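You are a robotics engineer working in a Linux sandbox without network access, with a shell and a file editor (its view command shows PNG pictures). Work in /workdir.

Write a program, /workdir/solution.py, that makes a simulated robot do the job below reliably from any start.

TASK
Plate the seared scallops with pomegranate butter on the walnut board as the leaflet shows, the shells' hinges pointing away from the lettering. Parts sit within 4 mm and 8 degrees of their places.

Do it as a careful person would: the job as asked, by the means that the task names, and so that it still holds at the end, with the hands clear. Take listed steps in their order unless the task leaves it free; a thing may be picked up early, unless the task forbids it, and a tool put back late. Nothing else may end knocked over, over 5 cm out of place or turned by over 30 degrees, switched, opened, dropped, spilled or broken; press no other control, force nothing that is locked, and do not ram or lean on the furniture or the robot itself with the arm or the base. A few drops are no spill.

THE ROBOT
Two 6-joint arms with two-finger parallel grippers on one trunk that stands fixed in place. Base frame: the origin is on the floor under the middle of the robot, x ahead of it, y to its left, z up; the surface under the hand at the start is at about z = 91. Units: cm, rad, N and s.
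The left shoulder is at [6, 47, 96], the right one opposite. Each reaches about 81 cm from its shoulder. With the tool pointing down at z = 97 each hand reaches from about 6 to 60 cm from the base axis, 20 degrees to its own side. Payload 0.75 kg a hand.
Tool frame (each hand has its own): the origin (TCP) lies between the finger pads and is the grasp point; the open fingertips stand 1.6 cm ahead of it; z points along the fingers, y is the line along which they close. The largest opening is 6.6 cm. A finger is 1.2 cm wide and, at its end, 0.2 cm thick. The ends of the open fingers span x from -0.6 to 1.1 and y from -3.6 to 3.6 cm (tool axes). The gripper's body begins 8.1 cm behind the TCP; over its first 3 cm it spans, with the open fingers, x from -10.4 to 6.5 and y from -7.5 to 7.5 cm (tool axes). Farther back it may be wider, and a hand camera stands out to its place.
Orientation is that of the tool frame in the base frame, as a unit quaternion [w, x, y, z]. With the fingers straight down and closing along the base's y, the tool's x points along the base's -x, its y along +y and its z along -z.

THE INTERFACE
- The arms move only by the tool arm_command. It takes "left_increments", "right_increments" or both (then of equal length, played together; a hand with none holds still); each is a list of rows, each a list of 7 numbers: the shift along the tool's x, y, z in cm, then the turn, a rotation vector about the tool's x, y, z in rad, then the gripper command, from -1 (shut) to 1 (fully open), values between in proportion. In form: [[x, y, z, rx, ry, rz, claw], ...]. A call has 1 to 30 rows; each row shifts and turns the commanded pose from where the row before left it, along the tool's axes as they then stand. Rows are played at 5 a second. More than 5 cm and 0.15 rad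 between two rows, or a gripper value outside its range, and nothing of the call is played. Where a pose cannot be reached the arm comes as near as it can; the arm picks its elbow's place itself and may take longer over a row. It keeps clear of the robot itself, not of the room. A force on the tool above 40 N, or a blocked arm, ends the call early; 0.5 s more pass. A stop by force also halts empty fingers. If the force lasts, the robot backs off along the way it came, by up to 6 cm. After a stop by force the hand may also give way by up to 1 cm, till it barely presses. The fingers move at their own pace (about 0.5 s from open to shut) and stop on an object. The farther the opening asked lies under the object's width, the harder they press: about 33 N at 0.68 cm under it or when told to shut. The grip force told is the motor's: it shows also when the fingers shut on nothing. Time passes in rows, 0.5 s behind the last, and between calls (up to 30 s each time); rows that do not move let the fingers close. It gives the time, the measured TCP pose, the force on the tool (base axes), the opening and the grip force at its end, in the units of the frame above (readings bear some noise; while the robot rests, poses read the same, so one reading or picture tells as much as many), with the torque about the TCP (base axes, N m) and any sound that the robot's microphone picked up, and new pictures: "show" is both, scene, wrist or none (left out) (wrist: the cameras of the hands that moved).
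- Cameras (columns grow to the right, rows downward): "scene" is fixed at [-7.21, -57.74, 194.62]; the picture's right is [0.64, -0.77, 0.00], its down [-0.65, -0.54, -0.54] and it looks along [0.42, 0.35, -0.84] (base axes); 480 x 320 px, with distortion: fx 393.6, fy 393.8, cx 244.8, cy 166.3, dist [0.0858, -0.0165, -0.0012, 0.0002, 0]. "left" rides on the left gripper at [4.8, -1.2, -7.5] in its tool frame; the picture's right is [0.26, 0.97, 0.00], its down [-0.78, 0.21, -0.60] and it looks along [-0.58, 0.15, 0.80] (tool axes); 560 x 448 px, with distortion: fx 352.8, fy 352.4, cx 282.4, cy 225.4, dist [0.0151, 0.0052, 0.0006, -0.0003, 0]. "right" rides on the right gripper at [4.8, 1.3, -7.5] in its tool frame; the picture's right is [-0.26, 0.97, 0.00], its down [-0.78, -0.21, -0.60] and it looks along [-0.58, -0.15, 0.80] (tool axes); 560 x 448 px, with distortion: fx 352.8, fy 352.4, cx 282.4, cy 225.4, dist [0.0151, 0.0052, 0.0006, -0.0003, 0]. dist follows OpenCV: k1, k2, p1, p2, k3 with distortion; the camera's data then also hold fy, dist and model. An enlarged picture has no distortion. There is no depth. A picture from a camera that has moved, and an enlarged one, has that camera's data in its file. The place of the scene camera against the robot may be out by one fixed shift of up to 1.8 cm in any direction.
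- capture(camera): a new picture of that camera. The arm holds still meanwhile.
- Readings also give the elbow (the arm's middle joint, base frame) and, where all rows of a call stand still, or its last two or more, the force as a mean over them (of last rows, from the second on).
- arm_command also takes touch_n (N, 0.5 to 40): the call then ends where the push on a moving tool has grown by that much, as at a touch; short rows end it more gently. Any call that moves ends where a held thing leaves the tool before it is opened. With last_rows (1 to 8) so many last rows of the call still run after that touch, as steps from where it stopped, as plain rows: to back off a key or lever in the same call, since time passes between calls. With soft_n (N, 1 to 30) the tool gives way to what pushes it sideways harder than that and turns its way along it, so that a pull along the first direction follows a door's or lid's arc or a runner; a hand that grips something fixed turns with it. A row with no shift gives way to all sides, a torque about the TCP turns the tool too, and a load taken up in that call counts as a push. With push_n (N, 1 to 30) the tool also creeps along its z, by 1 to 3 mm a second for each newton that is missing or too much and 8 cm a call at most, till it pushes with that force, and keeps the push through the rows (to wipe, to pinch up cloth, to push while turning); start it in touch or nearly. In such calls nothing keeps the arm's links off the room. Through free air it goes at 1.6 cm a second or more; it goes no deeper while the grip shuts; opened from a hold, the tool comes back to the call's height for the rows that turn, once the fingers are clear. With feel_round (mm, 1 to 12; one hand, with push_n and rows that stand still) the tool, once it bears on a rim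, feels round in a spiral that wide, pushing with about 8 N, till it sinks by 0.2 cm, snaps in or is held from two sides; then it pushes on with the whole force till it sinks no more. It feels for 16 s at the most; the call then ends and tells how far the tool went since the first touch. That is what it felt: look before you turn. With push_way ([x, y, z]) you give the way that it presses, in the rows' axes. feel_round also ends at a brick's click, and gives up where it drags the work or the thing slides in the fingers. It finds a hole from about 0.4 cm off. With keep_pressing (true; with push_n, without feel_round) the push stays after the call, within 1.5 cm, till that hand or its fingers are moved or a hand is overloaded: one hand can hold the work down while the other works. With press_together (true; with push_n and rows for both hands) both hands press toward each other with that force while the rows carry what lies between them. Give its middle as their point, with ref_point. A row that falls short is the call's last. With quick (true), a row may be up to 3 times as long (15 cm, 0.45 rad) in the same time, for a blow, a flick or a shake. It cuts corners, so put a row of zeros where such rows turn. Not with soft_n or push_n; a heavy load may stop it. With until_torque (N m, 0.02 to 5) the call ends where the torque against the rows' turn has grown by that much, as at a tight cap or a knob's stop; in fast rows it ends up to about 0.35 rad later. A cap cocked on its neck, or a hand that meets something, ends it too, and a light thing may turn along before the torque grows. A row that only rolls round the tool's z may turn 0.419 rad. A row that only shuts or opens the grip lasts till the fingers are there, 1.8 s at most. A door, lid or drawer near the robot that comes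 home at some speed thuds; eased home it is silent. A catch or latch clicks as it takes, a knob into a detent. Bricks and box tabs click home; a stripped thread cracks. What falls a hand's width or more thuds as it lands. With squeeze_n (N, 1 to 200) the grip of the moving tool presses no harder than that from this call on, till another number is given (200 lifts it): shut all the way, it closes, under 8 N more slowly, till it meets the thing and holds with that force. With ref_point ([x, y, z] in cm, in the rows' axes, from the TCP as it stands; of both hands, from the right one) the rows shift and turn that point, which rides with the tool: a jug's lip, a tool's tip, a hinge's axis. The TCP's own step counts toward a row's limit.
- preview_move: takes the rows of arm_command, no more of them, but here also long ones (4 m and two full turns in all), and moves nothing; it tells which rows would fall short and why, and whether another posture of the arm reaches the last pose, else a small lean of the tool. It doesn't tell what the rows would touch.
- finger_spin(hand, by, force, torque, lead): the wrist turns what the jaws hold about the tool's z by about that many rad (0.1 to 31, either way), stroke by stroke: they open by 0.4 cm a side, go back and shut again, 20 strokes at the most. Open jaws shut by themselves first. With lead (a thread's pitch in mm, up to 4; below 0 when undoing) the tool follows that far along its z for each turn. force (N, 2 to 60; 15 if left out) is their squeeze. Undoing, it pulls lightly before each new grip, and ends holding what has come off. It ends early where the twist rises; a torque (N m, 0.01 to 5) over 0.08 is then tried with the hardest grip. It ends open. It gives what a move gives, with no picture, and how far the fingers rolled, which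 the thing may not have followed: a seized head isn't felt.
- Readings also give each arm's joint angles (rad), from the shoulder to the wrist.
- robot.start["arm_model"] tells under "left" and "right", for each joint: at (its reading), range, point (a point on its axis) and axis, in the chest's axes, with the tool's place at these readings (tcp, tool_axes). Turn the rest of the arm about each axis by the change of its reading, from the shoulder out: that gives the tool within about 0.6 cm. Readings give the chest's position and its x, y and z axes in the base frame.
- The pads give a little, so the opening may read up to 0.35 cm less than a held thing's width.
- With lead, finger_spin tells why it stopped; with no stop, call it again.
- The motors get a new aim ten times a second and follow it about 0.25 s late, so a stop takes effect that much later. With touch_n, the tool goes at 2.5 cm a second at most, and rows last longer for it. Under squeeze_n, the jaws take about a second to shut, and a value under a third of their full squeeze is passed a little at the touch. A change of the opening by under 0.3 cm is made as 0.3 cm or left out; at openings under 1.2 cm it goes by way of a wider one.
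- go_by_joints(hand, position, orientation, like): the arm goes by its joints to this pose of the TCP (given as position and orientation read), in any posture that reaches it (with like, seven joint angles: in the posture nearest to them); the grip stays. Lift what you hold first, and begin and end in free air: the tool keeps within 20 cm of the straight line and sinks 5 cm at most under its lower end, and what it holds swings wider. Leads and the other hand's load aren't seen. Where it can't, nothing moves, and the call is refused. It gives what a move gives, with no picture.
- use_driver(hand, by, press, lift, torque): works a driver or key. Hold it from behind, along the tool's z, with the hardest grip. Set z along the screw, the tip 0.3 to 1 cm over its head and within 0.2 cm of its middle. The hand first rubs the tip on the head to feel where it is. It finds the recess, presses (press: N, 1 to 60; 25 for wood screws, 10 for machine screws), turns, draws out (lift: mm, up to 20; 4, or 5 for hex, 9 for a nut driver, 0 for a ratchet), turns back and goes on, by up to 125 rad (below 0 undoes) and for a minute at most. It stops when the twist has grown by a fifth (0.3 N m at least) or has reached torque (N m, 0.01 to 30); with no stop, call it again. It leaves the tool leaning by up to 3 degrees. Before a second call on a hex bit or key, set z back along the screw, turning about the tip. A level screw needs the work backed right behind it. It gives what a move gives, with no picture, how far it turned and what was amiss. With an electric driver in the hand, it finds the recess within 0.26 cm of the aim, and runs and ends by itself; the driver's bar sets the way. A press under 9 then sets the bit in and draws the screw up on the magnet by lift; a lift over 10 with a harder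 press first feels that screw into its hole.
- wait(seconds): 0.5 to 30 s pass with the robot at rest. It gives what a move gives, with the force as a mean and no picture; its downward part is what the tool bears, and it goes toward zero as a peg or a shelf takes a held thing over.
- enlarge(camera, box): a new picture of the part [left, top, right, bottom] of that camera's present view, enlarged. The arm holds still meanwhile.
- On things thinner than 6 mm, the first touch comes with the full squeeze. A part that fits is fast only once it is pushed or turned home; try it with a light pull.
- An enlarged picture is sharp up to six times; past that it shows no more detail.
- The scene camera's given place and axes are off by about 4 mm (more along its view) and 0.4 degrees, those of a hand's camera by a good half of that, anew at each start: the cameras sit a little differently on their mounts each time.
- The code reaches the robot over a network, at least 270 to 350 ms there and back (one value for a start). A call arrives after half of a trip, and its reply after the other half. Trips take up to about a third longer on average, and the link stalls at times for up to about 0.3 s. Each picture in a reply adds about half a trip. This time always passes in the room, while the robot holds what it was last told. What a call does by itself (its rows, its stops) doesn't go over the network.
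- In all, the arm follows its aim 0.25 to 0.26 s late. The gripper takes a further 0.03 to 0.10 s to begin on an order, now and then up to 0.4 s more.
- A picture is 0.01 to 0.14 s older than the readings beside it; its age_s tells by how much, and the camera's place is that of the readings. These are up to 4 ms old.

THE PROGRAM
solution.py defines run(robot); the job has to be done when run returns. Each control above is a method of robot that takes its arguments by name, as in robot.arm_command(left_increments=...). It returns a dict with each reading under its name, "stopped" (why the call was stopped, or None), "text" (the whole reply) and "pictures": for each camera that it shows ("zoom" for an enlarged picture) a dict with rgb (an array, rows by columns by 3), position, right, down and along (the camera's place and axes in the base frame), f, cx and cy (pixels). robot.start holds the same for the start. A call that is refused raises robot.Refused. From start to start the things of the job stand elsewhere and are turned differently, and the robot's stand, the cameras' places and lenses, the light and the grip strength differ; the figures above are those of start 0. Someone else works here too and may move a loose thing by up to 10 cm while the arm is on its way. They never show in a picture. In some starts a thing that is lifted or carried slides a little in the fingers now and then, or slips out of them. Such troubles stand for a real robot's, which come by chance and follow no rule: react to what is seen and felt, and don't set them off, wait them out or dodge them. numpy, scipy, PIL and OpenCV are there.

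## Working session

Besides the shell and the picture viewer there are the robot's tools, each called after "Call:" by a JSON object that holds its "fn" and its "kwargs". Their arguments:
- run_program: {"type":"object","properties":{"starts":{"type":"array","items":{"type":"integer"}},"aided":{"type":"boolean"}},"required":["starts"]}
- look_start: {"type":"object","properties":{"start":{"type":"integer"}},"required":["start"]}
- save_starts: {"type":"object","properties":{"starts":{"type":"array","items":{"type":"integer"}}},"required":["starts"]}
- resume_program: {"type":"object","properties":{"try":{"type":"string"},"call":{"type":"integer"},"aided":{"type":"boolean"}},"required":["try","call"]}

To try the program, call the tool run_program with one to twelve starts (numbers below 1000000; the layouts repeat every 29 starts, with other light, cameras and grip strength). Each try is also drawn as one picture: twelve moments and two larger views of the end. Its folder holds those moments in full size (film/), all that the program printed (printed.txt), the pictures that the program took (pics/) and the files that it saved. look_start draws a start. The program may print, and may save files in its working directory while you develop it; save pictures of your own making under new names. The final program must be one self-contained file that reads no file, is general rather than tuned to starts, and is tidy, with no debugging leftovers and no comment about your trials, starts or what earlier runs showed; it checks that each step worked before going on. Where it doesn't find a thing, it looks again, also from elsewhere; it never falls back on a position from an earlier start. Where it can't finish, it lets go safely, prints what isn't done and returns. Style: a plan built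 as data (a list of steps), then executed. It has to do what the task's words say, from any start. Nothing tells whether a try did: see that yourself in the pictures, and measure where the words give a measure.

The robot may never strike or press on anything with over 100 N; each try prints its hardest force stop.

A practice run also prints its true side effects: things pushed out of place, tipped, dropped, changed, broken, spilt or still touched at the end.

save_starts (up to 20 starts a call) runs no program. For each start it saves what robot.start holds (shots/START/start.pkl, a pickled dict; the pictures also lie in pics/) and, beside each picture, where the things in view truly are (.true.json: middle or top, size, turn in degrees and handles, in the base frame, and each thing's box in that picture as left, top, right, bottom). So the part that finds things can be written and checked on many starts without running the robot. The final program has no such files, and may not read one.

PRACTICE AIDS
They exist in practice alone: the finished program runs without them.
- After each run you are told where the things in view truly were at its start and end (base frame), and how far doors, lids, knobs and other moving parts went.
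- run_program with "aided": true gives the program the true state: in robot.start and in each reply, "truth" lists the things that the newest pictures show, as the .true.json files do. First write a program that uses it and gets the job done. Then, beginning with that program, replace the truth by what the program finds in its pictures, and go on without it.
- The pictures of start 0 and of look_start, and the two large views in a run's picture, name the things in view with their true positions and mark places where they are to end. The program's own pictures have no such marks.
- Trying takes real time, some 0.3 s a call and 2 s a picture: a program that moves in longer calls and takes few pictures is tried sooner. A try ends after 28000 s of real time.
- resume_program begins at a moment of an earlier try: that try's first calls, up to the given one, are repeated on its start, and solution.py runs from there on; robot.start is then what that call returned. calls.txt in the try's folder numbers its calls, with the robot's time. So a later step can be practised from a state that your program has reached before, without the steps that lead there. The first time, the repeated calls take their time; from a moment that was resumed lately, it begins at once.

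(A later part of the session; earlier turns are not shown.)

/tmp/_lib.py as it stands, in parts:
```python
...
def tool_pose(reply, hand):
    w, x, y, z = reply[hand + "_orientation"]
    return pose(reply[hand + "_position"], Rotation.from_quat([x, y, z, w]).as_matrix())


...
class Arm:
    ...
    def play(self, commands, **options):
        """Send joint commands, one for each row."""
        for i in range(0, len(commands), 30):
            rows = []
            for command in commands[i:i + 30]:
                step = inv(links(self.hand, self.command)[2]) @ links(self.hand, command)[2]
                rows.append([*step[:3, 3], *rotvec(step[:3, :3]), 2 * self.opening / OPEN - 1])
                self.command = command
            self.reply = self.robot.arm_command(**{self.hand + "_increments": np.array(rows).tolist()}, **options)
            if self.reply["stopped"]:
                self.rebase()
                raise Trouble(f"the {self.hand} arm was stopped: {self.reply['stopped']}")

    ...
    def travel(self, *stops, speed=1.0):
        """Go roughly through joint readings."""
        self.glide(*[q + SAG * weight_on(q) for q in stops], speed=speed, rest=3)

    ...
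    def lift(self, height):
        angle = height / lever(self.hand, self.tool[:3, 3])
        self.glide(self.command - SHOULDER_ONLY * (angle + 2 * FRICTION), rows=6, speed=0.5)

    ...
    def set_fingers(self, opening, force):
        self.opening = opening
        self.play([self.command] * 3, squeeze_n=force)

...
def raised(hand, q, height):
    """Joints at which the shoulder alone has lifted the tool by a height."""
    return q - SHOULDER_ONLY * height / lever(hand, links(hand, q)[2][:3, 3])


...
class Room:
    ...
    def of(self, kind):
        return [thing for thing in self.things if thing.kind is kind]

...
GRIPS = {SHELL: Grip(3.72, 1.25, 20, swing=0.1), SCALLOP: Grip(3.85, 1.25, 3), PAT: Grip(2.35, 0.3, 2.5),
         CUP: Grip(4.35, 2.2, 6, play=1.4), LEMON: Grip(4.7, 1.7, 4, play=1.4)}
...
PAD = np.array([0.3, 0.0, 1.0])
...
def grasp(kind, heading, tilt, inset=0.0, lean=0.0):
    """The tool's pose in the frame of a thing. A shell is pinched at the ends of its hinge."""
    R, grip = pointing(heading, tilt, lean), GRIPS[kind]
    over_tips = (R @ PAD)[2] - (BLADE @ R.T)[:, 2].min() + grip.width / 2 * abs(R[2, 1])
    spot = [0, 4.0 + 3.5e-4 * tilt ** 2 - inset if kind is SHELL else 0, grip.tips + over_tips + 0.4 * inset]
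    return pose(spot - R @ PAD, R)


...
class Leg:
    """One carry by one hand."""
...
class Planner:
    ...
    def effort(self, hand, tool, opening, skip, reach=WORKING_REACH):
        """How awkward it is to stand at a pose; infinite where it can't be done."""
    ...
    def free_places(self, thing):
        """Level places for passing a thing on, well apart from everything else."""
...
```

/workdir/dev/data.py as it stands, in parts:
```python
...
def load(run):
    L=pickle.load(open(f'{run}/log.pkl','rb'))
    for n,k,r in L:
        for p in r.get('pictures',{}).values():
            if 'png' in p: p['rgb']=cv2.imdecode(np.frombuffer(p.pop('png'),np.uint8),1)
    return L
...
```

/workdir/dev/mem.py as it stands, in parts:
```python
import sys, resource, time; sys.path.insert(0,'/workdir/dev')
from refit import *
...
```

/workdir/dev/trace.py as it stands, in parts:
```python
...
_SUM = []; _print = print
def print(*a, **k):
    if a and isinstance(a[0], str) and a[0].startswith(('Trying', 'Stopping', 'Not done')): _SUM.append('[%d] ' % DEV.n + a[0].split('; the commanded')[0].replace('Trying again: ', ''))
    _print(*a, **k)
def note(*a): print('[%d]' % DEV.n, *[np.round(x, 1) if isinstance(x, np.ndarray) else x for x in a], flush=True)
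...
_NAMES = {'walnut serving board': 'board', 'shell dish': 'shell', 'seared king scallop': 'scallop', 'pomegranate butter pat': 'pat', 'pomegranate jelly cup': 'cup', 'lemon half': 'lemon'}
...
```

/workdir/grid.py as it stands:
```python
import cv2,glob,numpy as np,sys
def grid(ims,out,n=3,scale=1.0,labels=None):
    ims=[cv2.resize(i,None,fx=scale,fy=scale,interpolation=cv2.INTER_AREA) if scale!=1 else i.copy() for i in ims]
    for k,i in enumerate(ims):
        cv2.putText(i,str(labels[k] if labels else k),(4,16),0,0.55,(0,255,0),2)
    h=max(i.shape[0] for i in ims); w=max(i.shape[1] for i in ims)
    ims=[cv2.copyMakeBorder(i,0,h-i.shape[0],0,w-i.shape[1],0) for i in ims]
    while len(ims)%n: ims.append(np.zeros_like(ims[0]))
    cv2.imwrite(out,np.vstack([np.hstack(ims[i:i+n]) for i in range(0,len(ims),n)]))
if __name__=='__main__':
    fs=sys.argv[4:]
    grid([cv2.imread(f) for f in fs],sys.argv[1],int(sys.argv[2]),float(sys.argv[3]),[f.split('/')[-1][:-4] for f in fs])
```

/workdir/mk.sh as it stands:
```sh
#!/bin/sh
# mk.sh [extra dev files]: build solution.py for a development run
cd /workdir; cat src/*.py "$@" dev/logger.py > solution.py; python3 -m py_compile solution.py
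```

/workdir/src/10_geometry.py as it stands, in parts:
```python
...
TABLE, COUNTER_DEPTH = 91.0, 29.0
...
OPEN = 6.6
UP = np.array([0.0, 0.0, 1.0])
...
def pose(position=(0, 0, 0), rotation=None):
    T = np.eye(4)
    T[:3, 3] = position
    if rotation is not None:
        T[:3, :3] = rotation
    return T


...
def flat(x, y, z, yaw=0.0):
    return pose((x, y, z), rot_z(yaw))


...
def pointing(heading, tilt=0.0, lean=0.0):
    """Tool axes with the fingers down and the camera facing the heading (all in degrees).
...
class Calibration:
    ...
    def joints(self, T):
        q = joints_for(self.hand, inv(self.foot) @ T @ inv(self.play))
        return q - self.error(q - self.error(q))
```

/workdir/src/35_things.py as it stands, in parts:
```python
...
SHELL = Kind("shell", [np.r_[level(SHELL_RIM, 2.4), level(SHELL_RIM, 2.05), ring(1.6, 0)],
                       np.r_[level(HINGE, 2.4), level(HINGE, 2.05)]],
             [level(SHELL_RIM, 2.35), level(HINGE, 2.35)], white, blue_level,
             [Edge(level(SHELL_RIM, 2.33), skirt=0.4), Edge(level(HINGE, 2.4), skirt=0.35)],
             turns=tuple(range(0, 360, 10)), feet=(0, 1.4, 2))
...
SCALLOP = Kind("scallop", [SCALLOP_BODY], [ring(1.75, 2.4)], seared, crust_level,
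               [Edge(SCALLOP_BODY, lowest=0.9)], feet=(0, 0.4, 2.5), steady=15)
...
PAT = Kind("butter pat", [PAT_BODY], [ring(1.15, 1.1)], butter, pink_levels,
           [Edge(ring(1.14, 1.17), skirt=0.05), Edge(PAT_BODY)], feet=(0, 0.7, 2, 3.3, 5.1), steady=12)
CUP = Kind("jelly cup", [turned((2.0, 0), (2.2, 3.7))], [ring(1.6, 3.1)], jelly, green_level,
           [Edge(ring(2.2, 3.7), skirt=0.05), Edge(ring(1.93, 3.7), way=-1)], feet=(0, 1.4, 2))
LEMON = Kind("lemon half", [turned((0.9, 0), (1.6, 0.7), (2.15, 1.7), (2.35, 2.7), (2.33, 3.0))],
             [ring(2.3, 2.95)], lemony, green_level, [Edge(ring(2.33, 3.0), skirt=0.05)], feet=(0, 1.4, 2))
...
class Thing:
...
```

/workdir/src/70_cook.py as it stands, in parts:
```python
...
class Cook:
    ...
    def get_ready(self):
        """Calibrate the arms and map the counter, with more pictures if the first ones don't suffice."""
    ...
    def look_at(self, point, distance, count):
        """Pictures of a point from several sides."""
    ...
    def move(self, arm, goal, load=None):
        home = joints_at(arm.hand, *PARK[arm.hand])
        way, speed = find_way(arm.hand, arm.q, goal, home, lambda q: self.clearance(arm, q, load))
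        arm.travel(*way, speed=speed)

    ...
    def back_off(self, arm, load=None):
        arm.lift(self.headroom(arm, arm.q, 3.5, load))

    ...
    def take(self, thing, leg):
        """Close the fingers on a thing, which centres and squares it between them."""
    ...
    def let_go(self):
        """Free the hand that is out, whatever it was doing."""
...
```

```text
truly, at the end (base frame, cm): walnut serving board middle [50.3, 15.6, 92.0], turned -91.0 degrees; shell dish middle [51.4, 29.8, 93.6], turned -90.0 degrees; seared king scallop middle [51.1, 29.8, 94.8], turned -53.0 degrees; pomegranate butter pat middle [50.9, 21.0, 96.7], turned -33.0 degrees; shell dish middle [51.3, 21.2, 93.6], turned -90.0 degrees; seared king scallop middle [51.0, 21.2, 94.8], turned 25.0 degrees; pomegranate butter pat middle [51.1, 29.9, 96.7], turned 156.0 degrees; shell dish middle [51.2, 12.3, 93.6], turned -92.0 degrees; seared king scallop middle [51.0, 12.3, 94.8], turned 69.0 degrees; pomegranate butter pat middle [50.9, 12.3, 96.7], turned 60.0 degrees; pomegranate jelly cup middle [52.5, 5.0, 94.2], turned -123.0 degrees; lemon half middle [48.0, -0.2, 93.9], turned 11.0 degrees; leaflet middle [42.9, -39.6, 104.3], turned -91.0 degrees; steel resting tray middle [35.8, 23.9, 91.4], turned -80.0 degrees
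truly, parts that move: pepper mill head turns from 0 (shut) to 360 (open) degrees: -0 at the start, -0 to -0 on the way, -0 at the end; salt mill head turns from 0 (shut) to 360 (open) degrees: 0 at the start, 0 to 0 on the way, 0 at the end; steel roll-top box lid turns from 0 (shut) to 78 (open) degrees: -0 at the start, -0 to -0 on the way, -0 at the end
                                                                                                                                                                                                                                                                                                                                                                                                                                                                                                                                                                                                                                                                                                                                                                                                                                                                                                                                                                                                                                                                                                                                                                                                                                                                                                                                                                                                                                                                                                                                                                                                                                                                                                                                                                                                                                                                                                                                                                                                                                                                                                                       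                                                                                                                                                                                                                                                                                  SUMMARY carries 12 last seen: jel 1.0 lem 1.5 but 0.3 sca 1.2 she 0.7/1 but 1.0 sca 1.3 she 0.6/1 but 1.6 sca 1.2 she 1.1/-2
[369] the jelly cup is not where it was.
real s 559 calls 468

start 46: the program ran to its end; ended at 2837 s after 1088 calls; force stops 0; side effects: none; picture: runs/023_start46/film.png
truly, at the start (base frame, cm): walnut serving board middle [54.0, 10.8, 92.0], turned -92.0 degrees; shell dish middle [55.6, 41.0, 92.2], turned -80.0 degrees; seared king scallop middle [40.5, 26.2, 92.7], turned -90.0 degrees; pomegranate butter pat middle [44.5, -6.1, 92.0], turned 21.0 degrees; shell dish middle [41.6, 36.5, 92.2], turned 170.0 degrees; seared king scallop middle [40.5, 19.0, 92.7], turned -20.0 degrees; pomegranate butter pat middle [36.1, 5.3, 91.6], turned -128.0 degrees; shell dish middle [53.6, 55.9, 92.2], turned -33.0 degrees; seared king scallop middle [40.5, 11.8, 92.7], turned 50.0 degrees; pomegranate butter pat middle [35.4, 0.6, 91.6], turned -32.0 degrees; pomegranate jelly cup middle [50.4, -15.5, 92.8], turned -64.0 degrees; lemon half middle [35.6, -23.3, 92.5], turned -25.0 degrees; steel resting tray middle [40.5, 19.0, 91.4], turned -90.0 degrees; butter slate middle [40.5, -4.3, 91.3], turned -90.0 degrees; leaflet middle [50.4, -44.4, 104.3], turned -90.0 degrees
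truly, at the end (base frame, cm): walnut serving board middle [54.0, 10.8, 92.0], turned -92.0 degrees; shell dish middle [55.4, 25.0, 93.6], turned -90.0 degrees; seared king scallop middle [55.2, 25.0, 94.8], turned -74.0 degrees; pomegranate butter pat middle [34.1, 5.8, 91.6], turned 72.0 degrees; shell dish middle [55.1, 16.3, 93.6], turned -94.0 degrees; seared king scallop middle [54.9, 16.4, 94.8], turned -33.0 degrees; pomegranate butter pat middle [54.9, 16.4, 96.7], turned -74.0 degrees; shell dish middle [54.7, 7.7, 93.6], turned -92.0 degrees; seared king scallop middle [54.6, 7.6, 94.8], turned 58.0 degrees; pomegranate butter pat middle [55.1, 25.2, 96.7], turned -44.0 degrees; pomegranate jelly cup middle [52.2, -13.4, 93.1], turned -6.0 degrees; lemon half middle [35.6, -23.3, 92.5], turned -25.0 degrees; leaflet middle [50.4, -44.4, 104.3], turned -90.0 degrees; steel resting tray middle [40.5, 19.0, 91.4], turned -90.0 degrees
truly, parts that move: salt mill head turns from 0 (shut) to 360 (open) degrees: 0 at the start, 0 to 0 on the way, 0 at the end; pepper mill head turns from 0 (shut) to 360 (open) degrees: -0 at the start, -0 to -0 on the way, -0 at the end
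                                                                                                                                                                                                                                                                                                                                                                                                                                                                                                                                                                                                                                                                                                                                                                                                                                                                                                                                                                                                                                                                                                                                                                                                                                                                                                                                                                                                                                                                                                                                                                                                                                                                                                                                                                                                                                                                                 SUMMARY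 carries 22 last seen: but 0.7 sca 1.4 she 0.7/1 but 0.8 sca 0.9 she 0.8/-2 but 1.5 sca 1.5 she 0.3/-0
[426] the right arm was stopped: stopped in row 17 (right hand): the held thing left the tool
[436] tour
[493] tour
[552] a jelly cup is nowhere to be seen.
[554] tour
[613] a jelly cup is nowhere to be seen.
[615] tour
[673] a jelly cup is nowhere to be seen.
[675] tour
[734] a jelly cup is nowhere to be seen.
[736] tour
[1084] Stopping: the butter pat does not get to its place.
[1087] Not done: the butter pat at the place of shell 3.
[1087] Not done: the jelly cup at the place of jelly cup.
[1087] Not done: the lemon half at the place of lemon half.
real s 1158 calls 1088

start 47: the program ran to its end; ended at 1499 s after 568 calls; force stops 0; side effects: none; picture: runs/023_start47/film.png
truly, at the start (base frame, cm): walnut serving board middle [44.0, 4.5, 92.0], turned 89.0 degrees; shell dish middle [44.0, 30.3, 92.2], turned -82.0 degrees; seared king scallop middle [31.4, 20.2, 92.7], turned -91.0 degrees; pomegranate butter pat middle [26.9, -9.5, 92.3], turned -134.0 degrees; shell dish middle [32.8, 35.3, 92.2], turned 76.0 degrees; seared king scallop middle [31.3, 13.0, 92.7], turned -21.0 degrees; pomegranate butter pat middle [31.9, -22.4, 91.6], turned -166.0 degrees; shell dish middle [44.6, 46.4, 92.2], turned -120.0 degrees; seared king scallop middle [31.2, 5.8, 92.7], turned 49.0 degrees; pomegranate butter pat middle [24.3, 10.2, 91.6], turned 151.0 degrees; pomegranate jelly cup middle [47.2, -21.3, 92.8], turned 81.0 degrees; lemon half middle [39.3, -22.2, 92.5], turned -83.0 degrees; butter slate middle [28.6, -9.4, 91.3], turned -91.0 degrees; steel resting tray middle [31.3, 13.0, 91.4], turned -91.0 degrees; leaflet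 middle [39.9, -49.1, 104.3], turned -91.0 degrees; measuring jug middle [62.5, -26.0, 98.2], turned 20.0 degrees
truly, at the end (base frame, cm): walnut serving board middle [44.0, 4.5, 92.0], turned 89.0 degrees; shell dish middle [43.0, -1.0, 93.6], turned 89.0 degrees; seared king scallop middle [43.5, 7.6, 94.8], turned -92.0 degrees; pomegranate butter pat middle [43.4, -9.7, 96.7], turned -143.0 degrees; shell dish middle [43.3, 7.6, 93.6], turned 88.0 degrees; seared king scallop middle [43.2, -1.0, 94.8], turned -31.0 degrees; pomegranate butter pat middle [43.4, -1.0, 96.7], turned -140.0 degrees; shell dish middle [43.0, -9.7, 93.6], turned 91.0 degrees; seared king scallop middle [43.4, -9.6, 94.8], turned 31.0 degrees; pomegranate butter pat middle [43.4, 7.4, 96.7], turned 158.0 degrees; pomegranate jelly cup middle [41.9, 15.2, 94.2], turned 98.0 degrees; lemon half middle [46.4, 20.0, 93.9], turned 16.0 degrees; leaflet middle [39.9, -49.1, 104.3], turned -91.0 degrees; butter slate middle [28.6, -9.4, 91.3], turned -91.0 degrees
truly, parts that move: salt mill head turns from 0 (shut) to 360 (open) degrees: 0 at the start, 0 to 0 on the way, 0 at the end; pepper mill head turns from 0 (shut) to 360 (open) degrees: -0 at the start, -0 to -0 on the way, -0 at the end; steel roll-top box lid turns from 0 (shut) to 78 (open) degrees: -0 at the start, -0 to -0 on the way, -0 at the end
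                                                                                                                                                                                                                                                                                                                                                                                                                                                                                                                                                                                                                                                                                                                                                                                                                                                                                                                                                                                                                                                                                                                                                                                                                                                                                                                                                                                                                                                                                                                                                                                                                                                                                                                                                                                                                                                                                                                                                                                                                                                                                                                                                                                                                                                                                                                                                                                                            SUMMARY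 carries 17 last seen: jel 1.0 lem 1.6 but 1.3 sca 2.0 she 1.4/2 but 0.6 sca 1.8 she 1.0/-0 but 2.4 sca 0.5 she 1.0/-1
[170] the shell is not where it was.
real s 729 calls 568

start 48: the program ran to its end; ended at 1249 s after 475 calls; force stops 0; side effects: none; picture: runs/023_start48/film.png
truly, at the start (base frame, cm): walnut serving board middle [48.5, 6.5, 92.0], turned -90.0 degrees; shell dish middle [51.8, 36.5, 92.2], turned 46.0 degrees; seared king scallop middle [34.3, 21.6, 92.7], turned -89.0 degrees; pomegranate butter pat middle [31.0, -3.7, 91.6], turned 150.0 degrees; shell dish middle [37.2, 35.9, 92.2], turned -108.0 degrees; seared king scallop middle [34.4, 14.4, 92.7], turned -19.0 degrees; pomegranate butter pat middle [37.3, -22.7, 91.6], turned -43.0 degrees; shell dish middle [45.1, 53.0, 92.2], turned 14.0 degrees; seared king scallop middle [34.6, 7.2, 92.7], turned 51.0 degrees; pomegranate butter pat middle [30.3, -29.0, 91.6], turned 135.0 degrees; pomegranate jelly cup middle [53.1, -18.1, 92.8], turned 180.0 degrees; lemon half middle [45.8, -23.3, 92.5], turned -105.0 degrees; steel resting tray middle [34.4, 14.4, 91.4], turned -89.0 degrees; butter slate middle [35.5, -9.3, 91.3], turned -90.0 degrees; leaflet middle [45.4, -50.0, 104.3], turned -90.0 degrees; measuring jug middle [67.5, -26.0, 98.2], turned 20.0 degrees
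truly, at the end (base frame, cm): walnut serving board middle [48.5, 6.5, 92.0], turned -90.0 degrees; shell dish middle [49.4, 3.3, 93.6], turned -89.0 degrees; seared king scallop middle [49.2, 20.8, 94.8], turned -72.0 degrees; pomegranate butter pat middle [49.0, 20.9, 96.7], turned 123.0 degrees; shell dish middle [49.5, 20.8, 93.6], turned -91.0 degrees; seared king scallop middle [49.1, 12.1, 94.8], turned -11.0 degrees; pomegranate butter pat middle [49.1, 3.3, 96.7], turned -8.0 degrees; shell dish middle [49.4, 12.1, 93.6], turned -89.0 degrees; seared king scallop middle [49.1, 3.3, 94.8], turned 50.0 degrees; pomegranate butter pat middle [49.1, 12.0, 96.7], turned 125.0 degrees; pomegranate jelly cup middle [50.6, -4.1, 94.2], turned -136.0 degrees; lemon half middle [46.3, -9.2, 93.9], turned 75.0 degrees; leaflet middle [45.4, -50.0, 104.3], turned -90.0 degrees; butter slate middle [35.5, -9.3, 91.3], turned -90.0 degrees
truly, parts that move: pepper mill head turns from 0 (shut) to 360 (open) degrees: -0 at the start, -0 to -0 on the way, -0 at the end; salt mill head turns from 0 (shut) to 360 (open) degrees: 0 at the start, 0 to 0 on the way, 0 at the end; steel roll-top box lid turns from 0 (shut) to 78 (open) degrees: -0 at the start, -0 to -0 on the way, -0 at the end
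                                                                                                                                                                                                                                                                                                                                                                                                                                                                                                                                                                                                                                                                                                                                                                                                                                                                                                                                                                                                                                                                                                                                                                                                                                                                                                                                                                                                                                                                                                                                                                                                                                                                                                                                                                                                                                                                                                                                                                                                                                                                                                                                                                                                                                                                                                                                                                                                                                                 SUMMARY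 carries 13 last seen: jel 1.5 lem 0.8 but 0.9 sca 1.1 she 1.2/-1 but 0.6 sca 0.4 she 0.4/1 but 0.6 sca 0.7 she 1.0/1

real s 609 calls 475

start 50: the program ran to its end; ended at 1350 s after 518 calls; force stops 0; side effects: none; picture: runs/023_start50/film.png
truly, at the start (base frame, cm): walnut serving board middle [44.2, 1.8, 92.0], turned -94.0 degrees; shell dish middle [43.1, 30.0, 92.2], turned -77.0 degrees; seared king scallop middle [30.5, 16.2, 92.7], turned -90.0 degrees; pomegranate butter pat middle [29.9, -4.9, 92.0], turned -103.0 degrees; shell dish middle [30.8, 43.6, 92.2], turned 172.0 degrees; seared king scallop middle [30.5, 9.0, 92.7], turned -20.0 degrees; pomegranate butter pat middle [27.5, -31.5, 91.6], turned -90.0 degrees; shell dish middle [46.0, 45.8, 92.2], turned 42.0 degrees; seared king scallop middle [30.5, 1.8, 92.7], turned 50.0 degrees; pomegranate butter pat middle [25.0, -0.2, 91.6], turned -95.0 degrees; pomegranate jelly cup middle [44.2, -24.3, 92.8], turned 74.0 degrees; lemon half middle [33.7, -27.9, 92.5], turned 149.0 degrees; butter slate middle [30.5, -14.3, 91.3], turned -90.0 degrees; steel resting tray middle [30.5, 9.0, 91.4], turned -90.0 degrees; measuring jug middle [62.5, -31.0, 98.2], turned 20.0 degrees; leaflet middle [40.1, -54.1, 104.3], turned -90.0 degrees
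truly, at the end (base frame, cm): walnut serving board middle [44.2, 1.8, 92.0], turned -94.0 degrees; shell dish middle [45.6, 7.2, 93.6], turned -92.0 degrees; pomegranate butter pat middle [45.9, 15.9, 96.7], turned -49.0 degrees; shell dish middle [44.8, -1.3, 93.6], turned -95.0 degrees; seared king scallop middle [45.7, 16.1, 94.8], turned 40.0 degrees; pomegranate butter pat middle [44.6, -1.3, 96.7], turned -51.0 degrees; shell dish middle [46.0, 16.0, 93.6], turned -95.0 degrees; seared king scallop middle [44.5, -1.2, 94.8], turned 38.0 degrees; pomegranate jelly cup middle [45.7, -9.0, 94.2], turned 142.0 degrees; lemon half middle [40.8, -13.7, 93.9], turned 35.0 degrees; leaflet middle [40.1, -54.1, 104.3], turned -90.0 degrees; butter slate middle [30.5, -14.3, 91.3], turned -90.0 degrees
truly, parts that move: salt mill head turns from 0 (shut) to 360 (open) degrees: 0 at the start, 0 to 0 on the way, 0 at the end; pepper mill head turns from 0 (shut) to 360 (open) degrees: -0 at the start, -0 to -0 on the way, -0 at the end; steel roll-top box lid turns from 0 (shut) to 78 (open) degrees: -0 at the start, -0 to -0 on the way, -0 at the end
                                                                                                                                                                                                                                                                                                                                                                                                                                                                                                                                                                                                                                                                                                                                                                                                                                                                                                                                                                                                                                                                                                                                                                                                                                                                       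                                                                                                                                                                                                                                                                                                                                                                                                                                                                                                                                                                                                                                                                                                                                                                                                                                                                                                                                                                                                                                           SUMMARY carries 15 last seen: jel 0.4 lem 1.7 but 0.5 sca 1.3 she 0.8/-1 but 1.4 sca 1.5 she 0.7/2 but 0.9 sca 1.9 she 1.7/-1
[61] the left arm was stopped: stopped in row 8 (left hand): the held thing left the tool
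[138] the shell is not where it was.
real s 656 calls 518

start 51: the program ran to its end; ended at 1221 s after 450 calls; force stops 0; side effects: none; picture: runs/023_start51/film.png
truly, at the start (base frame, cm): walnut serving board middle [48.6, 5.0, 92.0], turned -94.0 degrees; shell dish middle [44.7, 34.1, 92.2], turned -93.0 degrees; seared king scallop middle [33.1, 24.3, 92.7], turned -86.0 degrees; pomegranate butter pat middle [39.6, -22.6, 91.6], turned 5.0 degrees; shell dish middle [34.8, 37.0, 92.2], turned 174.0 degrees; seared king scallop middle [33.6, 17.1, 92.7], turned -16.0 degrees; pomegranate butter pat middle [36.8, -4.7, 92.3], turned 116.0 degrees; shell dish middle [46.1, 49.5, 92.2], turned -15.0 degrees; seared king scallop middle [34.1, 9.9, 92.7], turned 54.0 degrees; pomegranate butter pat middle [31.8, -29.5, 91.6], turned 84.0 degrees; pomegranate jelly cup middle [48.5, -18.5, 92.8], turned -90.0 degrees; lemon half middle [46.0, -24.7, 92.5], turned -4.0 degrees; butter slate middle [36.3, -9.9, 91.3], turned -87.0 degrees; steel resting tray middle [33.6, 17.1, 91.4], turned -86.0 degrees; leaflet middle [45.4, -50.0, 104.3], turned -90.0 degrees; measuring jug middle [67.5, -26.0, 98.2], turned 20.0 degrees
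truly, at the end (base frame, cm): walnut serving board middle [48.6, 5.0, 92.0], turned -94.0 degrees; shell dish middle [50.6, 19.1, 93.6], turned -93.0 degrees; seared king scallop middle [49.7, 10.4, 94.8], turned -91.0 degrees; pomegranate butter pat middle [49.7, 10.5, 96.7], turned 73.0 degrees; shell dish middle [49.2, 1.8, 93.6], turned -94.0 degrees; seared king scallop middle [50.3, 19.1, 94.8], turned 16.0 degrees; pomegranate butter pat middle [50.2, 19.2, 96.7], turned 138.0 degrees; shell dish middle [50.0, 10.4, 93.6], turned -94.0 degrees; seared king scallop middle [49.1, 1.8, 94.8], turned 58.0 degrees; pomegranate butter pat middle [48.9, 2.0, 96.7], turned 96.0 degrees; pomegranate jelly cup middle [50.0, -5.6, 94.2], turned -50.0 degrees; lemon half middle [45.2, -10.4, 93.9], turned -171.0 degrees; leaflet middle [45.4, -50.0, 104.3], turned -90.0 degrees; butter slate middle [36.3, -9.9, 91.3], turned -87.0 degrees; steel resting tray middle [33.6, 17.1, 91.4], turned -86.0 degrees
truly, parts that move: pepper mill head turns from 0 (shut) to 360 (open) degrees: -0 at the start, -0 to -0 on the way, -0 at the end; salt mill head turns from 0 (shut) to 360 (open) degrees: 0 at the start, 0 to 0 on the way, 0 at the end; steel roll-top box lid turns from 0 (shut) to 78 (open) degrees: -0 at the start, -0 to -0 on the way, -0 at the end
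                                                                                                                                                                                                                                                                                                                                                                                                                                                                                                                                                                                                                                                                                                                                                                                                                                                                                                                                                                                                                                                                                                                                                                                                                                                                                                                                                                                                                                                                                                                                                                                                                                                                                                                                                                                                                                                                                                                                                                                                                                                                                                                                                                                                                                                                                                                                                                                                                                                 SUMMARY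 carries 12 last seen: jel 1.4 lem 0.5 but 0.9 sca 1.0 she 1.3/1 but 0.7 sca 1.5 she 1.4/0 but 1.4 sca 0.6 she 0.4/-0

real s 601 calls 450
```

```bash
cd /workdir; grep -v "^    fit" runs/023_start46/printed.txt | grep -v "fingers\|seen\|sink" | cut -c1-170 | head -70; grep -A14 "^\[4[01].\] carry jelly" runs/023_start46/printed.txt | cut -c1-220; ls runs/023_start46/film runs/023_start50/film
```

```text
[0] TOUR
[51] calibrated: used 1.00 board 0.02 n 3455 [0.19, 0.27]
[51] carry shell left at [58.5 41.9 94.2] span 45 h 10 t 30 -> at [58.3 25.2 95.6] span 50 h -1 t 30
[78] carry shell left at [40.4 33.1 94.1] span 39 h -100 t 29 -> at [58.3 16.5 95.5] span 54 h -1 t 29
[109] carry shell left at [55.1 59.3 94. ] span 45 h 57 t 33 -> at [58.   7.8 95.4] span 58 h -1 t 34
[135] carry scallop left at [40.  26.4 94.4] span 39 h -27 t 11 -> at [54.6 25.4 96.5] span 53 h -10 t 12
[166] carry scallop left at [39.9 19.3 94.4] span 40 h -35 t 21 -> at [54.2 16.7 96.5] span 53 h -46 t 22
[196] carry scallop left at [39.8 12.2 94.5] span 41 h -44 t 29 -> at [53.8  8.2 96.6] span 54 h -46 t 29
[229] carry scallop left at [54.   8.  96.6] span 54 h -46 t 30 -> at [53.7  8.2 96.6] span 54 h -46 t 29
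[260] carry scallop left at [53.6  8.3 96.6] span 54 h -55 t 30 -> at [53.8  8.1 96.6] span 54 h -47 t 29
[290] carry butter pat left at [35.   0.8 93. ] span 54 h -18 t 12 -> at [54.7 25.3 98.1] span 53 h -29 t 12
[324] carry butter pat left at [54.8 25.2 98.1] span 53 h -29 t 12 -> at [54.6 25.4 98.1] span 53 h -28 t 12
[354] carry butter pat left at [35.6  5.6 93.1] span 46 h -81 t 21 -> at [54.2 16.7 98.2] span 53 h -28 t 22
[385] carry butter pat left at [44.1 -5.6 93.5] span 58 h -38 t 23 -> at [53.7  8.2 98.2] span 52 h -46 t 38
[414] carry jelly cup right at [ 49.4 -15.   95. ] span 51 h -27 t 42 -> at [55.   0.1 96.4] span 56 h 43 t 42
   [call 426] stopped in row 17 (right hand): the held thing left the tool; the commanded pose is now the measured one []
Trying again: the right arm was stopped: stopped in row 17 (right hand): the held thing left the tool; the commanded pose is now the measured one.
[428] find again jelly cup
[436] TOUR
[493] sized up jelly cup [54.  16.6 93. ] tilt 0.0 yaw 0.0
[493] TOUR
[552] sized up jelly cup [54.  16.6 93. ] tilt 0.0 yaw 0.0
[554] TOUR
[613] sized up jelly cup [54.  16.6 93. ] tilt 0.0 yaw 0.0
[615] TOUR
[673] sized up jelly cup [54.  16.6 93. ] tilt 0.0 yaw 0.0
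[675] TOUR
[734] sized up jelly cup [54.  16.6 93. ] tilt 0.0 yaw 0.0
[736] TOUR
[795] sized up jelly cup [53.8  8.2 92.8] tilt 7.3 yaw -0.0
[795] carry butter pat left at [53.7  8.1 98.2] span 55 h -37 t 29 -> at [33.4  6.1 93.1] span 42 h -36 t 29
[825] carry butter pat left at [33.3  6.2 93.1] span 41 h -53 t 29 -> at [53.8  8.1 98.2] span 55 h -37 t 29
[857] carry butter pat left at [53.8  8.  98.2] span 55 h -36 t 30 -> at [33.4  6.1 93.1] span 42 h -35 t 29
[894] carry butter pat left at [33.5  6.4 93.1] span 42 h -37 t 30 -> at [53.8  8.1 98.2] span 55 h -37 t 29
[921] carry butter pat left at [53.7  8.1 98.2] span 55 h -55 t 30 -> at [39.7 -2.  93.8] span 51 h -54 t 29
[958] carry butter pat left at [39.7 -2.1 93.8] span 51 h -53 t 30 -> at [53.8  8.1 98.2] span 55 h -37 t 29
[988] carry butter pat left at [53.8  8.  98.2] span 55 h -38 t 30 -> at [33.4  6.1 93.1] span 42 h -36 t 29
[1019] carry butter pat left at [33.4  6.2 93.1] span 41 h -54 t 30 -> at [53.8  8.1 98.2] span 55 h -37 t 29
[1049] carry butter pat left at [53.9  8.  98.2] span 55 h -36 t 30 -> at [33.4  6.1 93.1] span 42 h -35 t 29
Stopping: the butter pat does not get to its place.
Not done: the butter pat at the place of shell 3.
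Not done: the jelly cup at the place of jelly cup.
Not done: the lemon half at the place of lemon half.
=== END
[426] the right arm was stopped: stopped in row 17 (right hand): the held thing left the tool
[436] tour
[493] tour
[554] tour
[615] tour
[675] tour
[736] tour
[1084] Stopping: the butter pat does not get to its place.
[1087] Not done: the butter pat at the place of shell 3.
[1087] Not done: the jelly cup at the place of jelly cup.
[1087] Not done: the lemon half at the place of lemon half.
real s 1158 calls 1088
[414] carry jelly cup right at [ 49.4 -15.   95. ] span 51 h -27 t 42 -> at [55.   0.1 96.4] span 56 h 43 t 42
    fit147 _confirm jelly cup at [ 49.84 -15.14  90.93] d [ 0.1  0.5 -0.7] r [-0.  0.  0.] tilt 0.0 share 0.92 n 103 like 0.72
[423]   sink: miss before 0.5 at height 7.4; err [-0.1 -0.3 -0.4]
[424] fingers 0 -> 4.31 4.7
   [call 426] stopped in row 17 (right hand): the held thing left the tool; the commanded pose is now the measured one []
Trying again: the right arm was stopped: stopped in row 17 (right hand): the held thing left the tool; the commanded pose is now the measured one.
[428] find again jelly cup
[436] TOUR
    fit148 size_up jelly cup at [53.24 15.92 93.16] d [-7.6 -6.8  1.6] r [-6.1 13.1 -0. ] tilt 14.5 share 0.24 n 242 like 0.02
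[493] sized up jelly cup [54.  16.6 93. ] tilt 0.0 yaw 0.0
[493] TOUR
    fit149 size_up jelly cup at [54.31 15.79 93.24] d [ 3.1 -8.1  2.4] r [-9.3  0.2 -0. ] tilt 9.3 share 0.20 n 285 like nan
[552] sized up jelly cup [54.  16.6 93. ] tilt 0.0 yaw 0.0
Trying again: a jelly cup is nowhere to be seen.
[554] TOUR
runs/023_start46/film:
00_0s.png
01_63s.png
02_130s.png
03_286s.png
04_447s.png
05_690s.png
06_1008s.png
07_1254s.png
08_1555s.png
09_2026s.png
10_2510s.png
11_2837s.png

runs/023_start50/film:
00_0s.png
01_44s.png
02_97s.png
03_130s.png
04_246s.png
05_339s.png
06_475s.png
07_665s.png
08_927s.png
09_1085s.png
10_1270s.png
11_1350s.png
```

View /workdir/runs/023_start46/film.png

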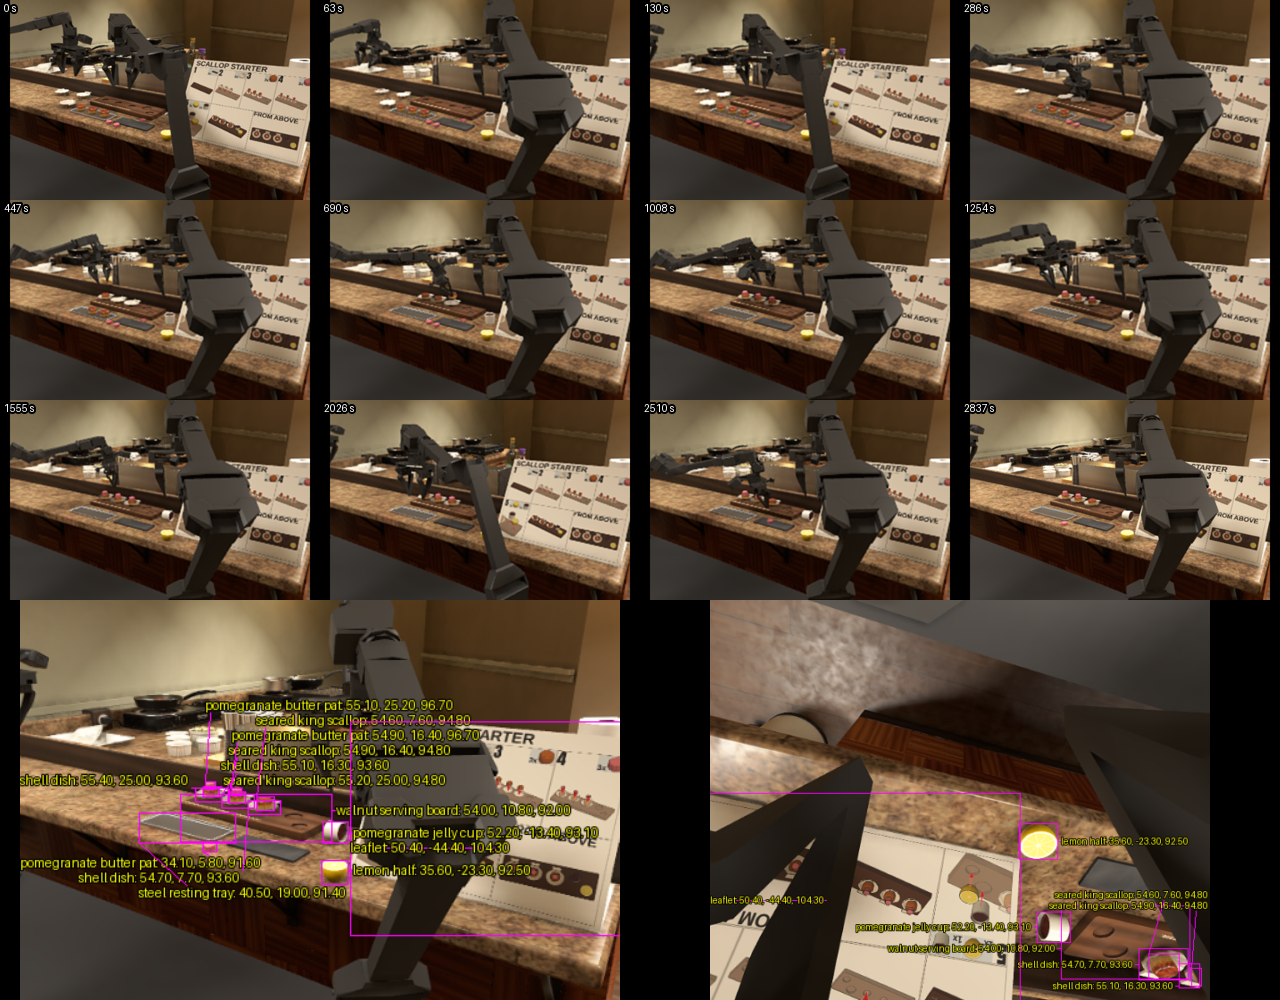

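View /workdir/runs/023_start50/film.png

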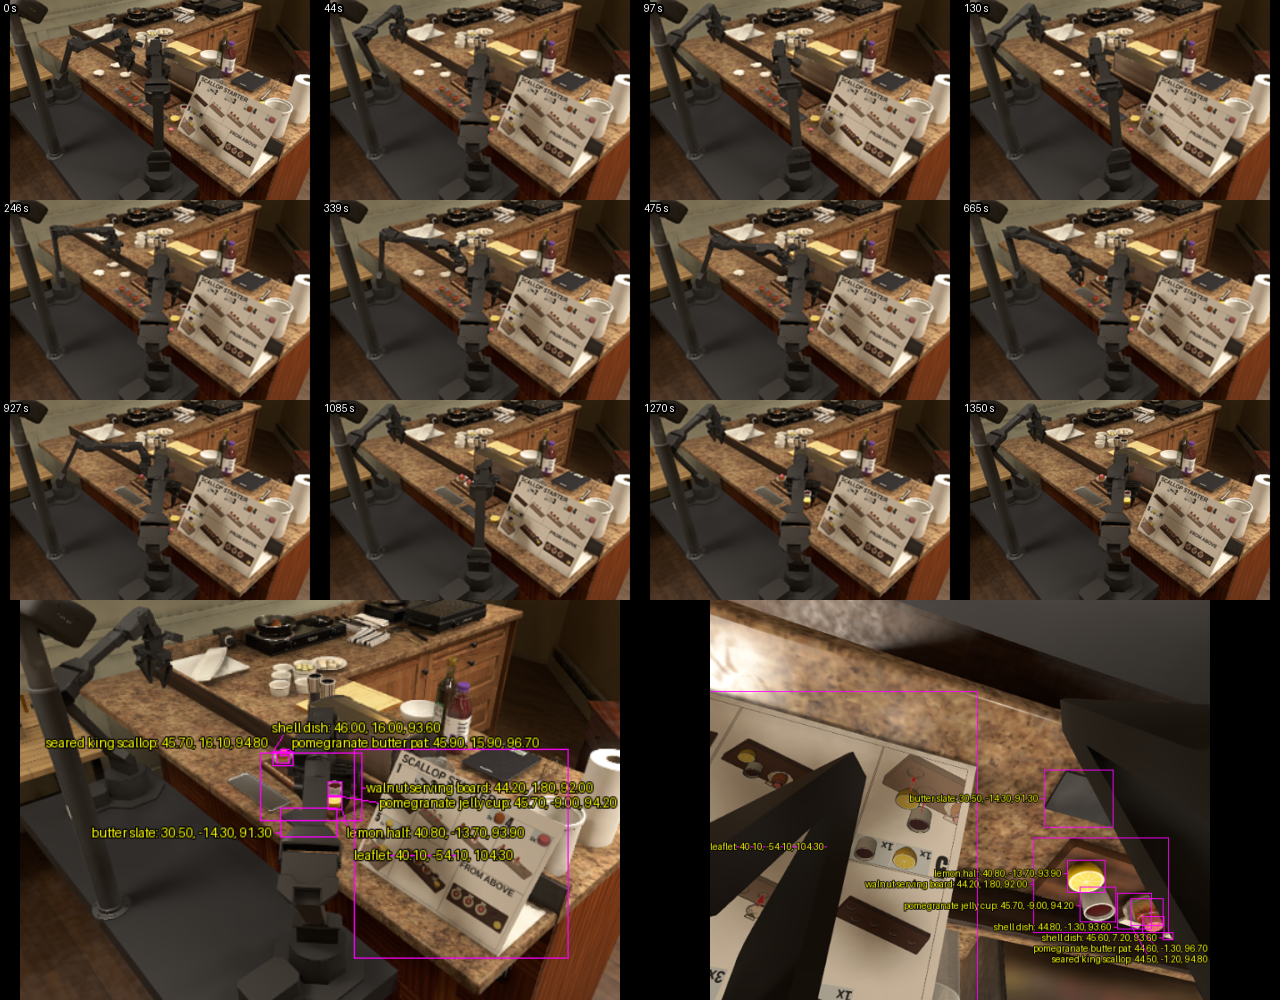

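```bash
cd /workdir; cat > dev/slips.py <<'E'
import sys,glob,re; sys.path.insert(0,'/workdir/dev')
from data import *
for f in sorted(sum([glob.glob(g+'/printed.txt') for g in sys.argv[1:]],[])):
    lines=open(f).read().split('\n'); L=None
    for i,l in enumerate(lines):
        m=re.match(r'\s+\[call (\d+)\] stopped in row (\d+) \((\w+) hand\): the held',l)
        if m:
            L=L or pickle.load(open(f.replace('printed.txt','log.pkl'),'rb')); n=int(m[1]); h=m[3]
            c=[x for x in lines[:i] if 'carry' in x][-1:] ; g=max(j for j in range(n) if L[j][1] and 'squeeze_n' in L[j][1])
            after=[x for x in lines[i:] if 'sized up' in x or 'found' in x][:1]
            print(f.split('/')[1],'call',n,'(+%d after grip)'%(n-g),'row',m[2],'of',len(L[n][1][h+'_increments']),'from',L[g][2][h+'_position'],'at',L[n][2][h+'_position'],c and c[0][:40],after and after[0][:75])
E
python3 dev/slips.py 'runs/01[4-9]_*' 'runs/02*'; ls -d runs/01[4-9]_* runs/02* | wc -l
```

```text
018_start14 call 169 (+1 after grip) row 6 of 7 from [34.61, 30.63, 94.32] at [34.57, 30.62, 98.25] [158] carry scallop left cost 0.7 last a [183] sized up scallop [34.2 31.2 91.4] tilt 0.0 yaw 0.0
019_start0 call 177 (+1 after grip) row 7 of 7 from [34.35, 5.67, 94.52] at [34.35, 5.62, 98.12] [165] carry scallop left cost 0.5 last a [192] sized up scallop [32.3 18.  94.9] tilt 0.0 yaw 0.0
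020_start32 call 149 (+2 after grip) row 12 of 30 from [50.43, 35.48, 93.78] at [54.93, 21.84, 106.07] [136] carry shell left at [51.  35.1 94. [163] sized up shell [52.8 26.9 91.7] tilt 23.8 yaw -158.9
020_start32 call 288 (+1 after grip) row 7 of 7 from [33.95, 13.46, 94.09] at [33.9, 13.48, 97.78] [275] carry scallop left at [34.  12.6 9 [302] sized up scallop [33.9 12.5 91.4] tilt 0.0 yaw -0.0
021_start65 call 158 (+1 after grip) row 7 of 7 from [31.49, 11.97, 94.24] at [31.53, 12.03, 97.93] [143] carry scallop left at [31.5 12.4 9 [172] sized up scallop [31.8 12.5 91.4] tilt 0.0 yaw -0.0
022_start33 call 204 (+1 after grip) row 7 of 7 from [36.48, 29.71, 94.2] at [36.43, 29.74, 97.99] [194] carry scallop left at [36.4 29.7 9 [219] sized up scallop [36.1 29.  91.4] tilt 0.0 yaw -0.0
022_start90 call 62 (+2 after grip) row 5 of 30 from [31.42, 35.79, 94.32] at [34.41, 33.64, 98.39] [51] carry shell left at [31.8 35.4 94.  [77] sized up shell [33.5 33.  91. ] tilt 0.0 yaw 11.1
023_start46 call 426 (+2 after grip) row 17 of 30 from [49.71, -14.74, 94.74] at [52.08, -6.21, 101.22] [414] carry jelly cup right at [ 49.4 -1 [493] sized up jelly cup [54.  16.6 93. ] tilt 0.0 yaw 0.0
023_start50 call 61 (+1 after grip) row 8 of 9 from [43.25, 48.97, 93.75] at [42.95, 49.0, 100.97] [51] carry shell left at [43.1 48.6 93.8 [75] sized up shell [44.5 47.6 91. ] tilt 0.0 yaw 46.0
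40
```

```bash
cd /workdir; for f in runs/02[0-3]_*/printed.txt; do grep -B1 "sized up" $f | grep "fit" | sed -E 's/.*size_up (.*) at .* tilt ([0-9.]+) share ([0-9.]+) n ([0-9]+) like (.*)/\1 tilt \2 share \3 n \4 like \5/' | sed "s|^|${f:5:11} |"; done | sort -k2,2 | awk '{print}' | head -70; echo; cat runs/023_*/printed.txt | grep "fit.*\(aim\|_confirm\|inspect\)" | sed -E 's/.*fit[0-9]+ [a-z_]+ (.*) at .* tilt ([0-9.]+) share ([0-9.]+) n ([0-9]+) like (.*)/\1,\3,\4,\5/' | python3 -c "
import sys,numpy as np,collections
D=collections.defaultdict(list)
for l in sys.stdin:
    k,*v=l.strip().split(','); D[k].append([float(x) for x in v])
for k,v in D.items():
    v=np.array(v); v=v[v[:,1]>=20]; print(k,len(v),'share pct',np.percentile(v[:,0],[0,1,5,50]).round(2),'sum',np.nanpercentile(v[:,0]+v[:,2],[0,1,5,50]).round(2))
"
```

```text
022_start37 board tilt 0.0 share 0.83 n 672 like 0.92
020_start36 butter pat tilt 0.0 share 0.94 n 231 like 1.00
021_start31 butter pat tilt 0.0 share 0.90 n 231 like 1.00
022_start35 butter pat tilt 0.0 share 0.93 n 231 like 1.00
020_start36 jelly cup tilt 0.0 share 0.93 n 354 like 0.99
023_start43 jelly cup tilt 0.0 share 0.99 n 354 like 0.97
023_start46 jelly cup tilt 0.0 share 0.27 n 339 like 0.11
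023_start46 jelly cup tilt 14.5 share 0.24 n 242 like 0.02
023_start46 jelly cup tilt 7.3 share 0.41 n 51 like nan
023_start46 jelly cup tilt 7.7 share 0.19 n 296 like 0.11
023_start46 jelly cup tilt 8.6 share 0.20 n 280 like nan
023_start46 jelly cup tilt 9.3 share 0.20 n 285 like nan
020_start32 scallop tilt 0.0 share 0.77 n 151 like 0.85
021_start65 scallop tilt 0.0 share 0.80 n 150 like 0.85
022_start33 scallop tilt 0.0 share 0.77 n 150 like 0.86
020_start32 shell tilt 0.0 share 0.94 n 331 like 0.99
020_start32 shell tilt 0.0 share 0.96 n 329 like 0.98
020_start32 shell tilt 23.8 share 0.92 n 330 like 0.99
020_start32 shell tilt 4.2 share 0.97 n 282 like 0.96
020_start36 shell tilt 0.0 share 0.95 n 335 like 0.99
020_start40 shell tilt 0.0 share 0.97 n 337 like 0.99
020_start49 shell tilt 0.0 share 0.94 n 339 like 0.99
021_start65 shell tilt 0.0 share 0.94 n 336 like 0.99
021_start69 shell tilt 0.0 share 0.94 n 335 like 0.99
022_start33 shell tilt 0.0 share 0.97 n 327 like 1.00
022_start34 shell tilt 0.0 share 0.95 n 328 like 1.00
022_start34 shell tilt 0.0 share 0.96 n 339 like 1.00
022_start34 shell tilt 0.0 share 0.98 n 335 like 1.00
022_start37 shell tilt 0.0 share 0.98 n 321 like 1.00
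022_start39 shell tilt 0.0 share 0.97 n 305 like 0.99
022_start44 shell tilt 0.0 share 0.94 n 335 like 0.99
022_start45 shell tilt 0.0 share 0.95 n 339 like 0.99
022_start45 shell tilt 0.0 share 0.97 n 341 like 0.99
022_start90 shell tilt 0.0 share 0.96 n 344 like 0.99
023_start42 shell tilt 0.0 share 0.96 n 337 like 0.99
023_start43 shell tilt 0.0 share 0.91 n 314 like 1.00
023_start47 shell tilt 0.0 share 0.93 n 312 like 1.00
023_start50 shell tilt 0.0 share 0.94 n 326 like 1.00
023_start50 shell tilt 0.0 share 0.98 n 317 like 1.00

shell 270 share pct [0.26 0.55 0.79 0.98] sum [0.36 0.84 1.39 1.77]
board 151 share pct [0.67 0.72 0.81 0.92] sum [1.51 1.64 1.68 1.82]
scallop 198 share pct [0.48 0.53 0.67 0.8 ] sum [1.09 1.2  1.46 1.67]
butter pat 153 share pct [0.64 0.66 0.73 0.85] sum [0.88 1.29 1.63 1.84]
jelly cup 40 share pct [0.39 0.57 0.91 1.  ] sum [0.42 0.79 1.48 1.93]
lemon half 42 share pct [0.63 0.69 0.86 0.98] sum [1.59 1.65 1.78 1.93]
```

```bash
cd /workdir && cat > dev/x_drop.py <<'E'


def topple(cook, thing, rotation, height, rng):
    """dev: take a thing, turn it over in the air and drop it at a free place"""
    kind = thing.kind
    takes = {k: v for k, v in cook.planner.takes(thing).items() if k[1] >= 30}
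    if not takes: return None
    key = min(takes, key=lambda k: takes[k][0] - k[1] / 20); way = takes[key][1]
    leg = Leg(key[0], grasp(kind, *way), grasp(kind, *way[:3]), None, None); arm = cook.arms[leg.hand]
    places = [p for p, f in cook.planner.free_places(Thing(SHELL, pose())) if f is None] or [p for p, f in cook.planner.free_places(thing) if f is None]
    places.sort(key=lambda p: np.linalg.norm(p - thing.pose[:3, 3]) + rng.uniform(0, 15))
    for p in places:
        for h in rng.permutation(np.arange(0, 360, 15)):
            R = pointing(h, way[1] - rotation)
            for up in np.arange(0, 6, 1.0):
                T = pose(p + UP * (max(kind.radius, kind.height / 2) + height + up) - R @ PAD, R)
                if cook.planner.effort(leg.hand, T, 6.0, (thing,)) < 4: break
            else: continue
            cook.take(thing, leg); cook.room.things.remove(thing); cook.back_off(arm, cook.load(thing))
            q = arm.eye.calibration.joints(T)
            cook.move(arm, raised(arm.hand, q, 4), cook.load(thing)); arm.travel(q)
            arm.set_fingers(min(OPEN, GRIPS[kind].opening + 0.5), 5); arm.lift(7)
            note('dropped', kind.name, 'at', p, 'turned', rotation, 'from', height + up)
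            return p
def run(robot):
    cook = Cook(robot); cook.get_ready(); rng = np.random.default_rng(int(robot.start['left_position'][0] * 100)); out = []
    todo = [cook.room.of(k)[i] for k, i in ((LEMON, 0), (CUP, 0), (SCALLOP, 0), (PAT, 0), (SCALLOP, 1), (PAT, 1))]
    for thing in todo:
        try:
            p = topple(cook, thing, rng.uniform(70, 100), rng.uniform(0.5, 2), rng)
            if p is None: continue
            far = cook.look_at(p, 15, 3)
            T = [t for v in far for t in DEV.log[v.call][2].get('truth', []) if _NAMES.get(t['name'], '-') in thing.kind.name.split() and t.get('tilt', 0) > 35 or _NAMES.get(t['name'], '-') in thing.kind.name.split() and np.linalg.norm(np.array(t['centre'][:2]) - p[:2]) < 3]
            t = min(T, key=lambda t: np.linalg.norm(np.array(t['centre']) - p), default=None)
            _SUM.append('%s %s' % (thing.kind.name, t and {k: t[k] for k in t if k not in ('box', 'name', 'size')}) + ' dropped at %s' % p)
            if t is None: continue
            near = cook.look_at(np.array(t['centre']), 8, 3)
            out.append(dict(kind=thing.kind.name, truth=t, at=p, far=[(v.call, v.hand) for v in far], near=[(v.call, v.hand) for v in near], others=[(o.kind.name, o.pose) for o in cook.room.things], room_near=cook.room.near))
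            cook.room.things.append(Thing(CUP, flat(*t['centre'][:2], TABLE)))
        except Trouble as e:
            print('Trying again', e); cook.let_go()
    tour = cook.tour()
    _pickle.dump(dict(cases=out, tour=[(v.call, v.hand) for v in tour], eyes={h: (e.mount, e.seat, e.calibration.values, e.counter) for h, e in cook.eyes.items()}), open('x.pkl', 'wb'))
    print(' ' * 3000, *_SUM, sep='\n')
E
./mk.sh dev/trace.py dev/x_drop.py
```

```text
(no output)
```

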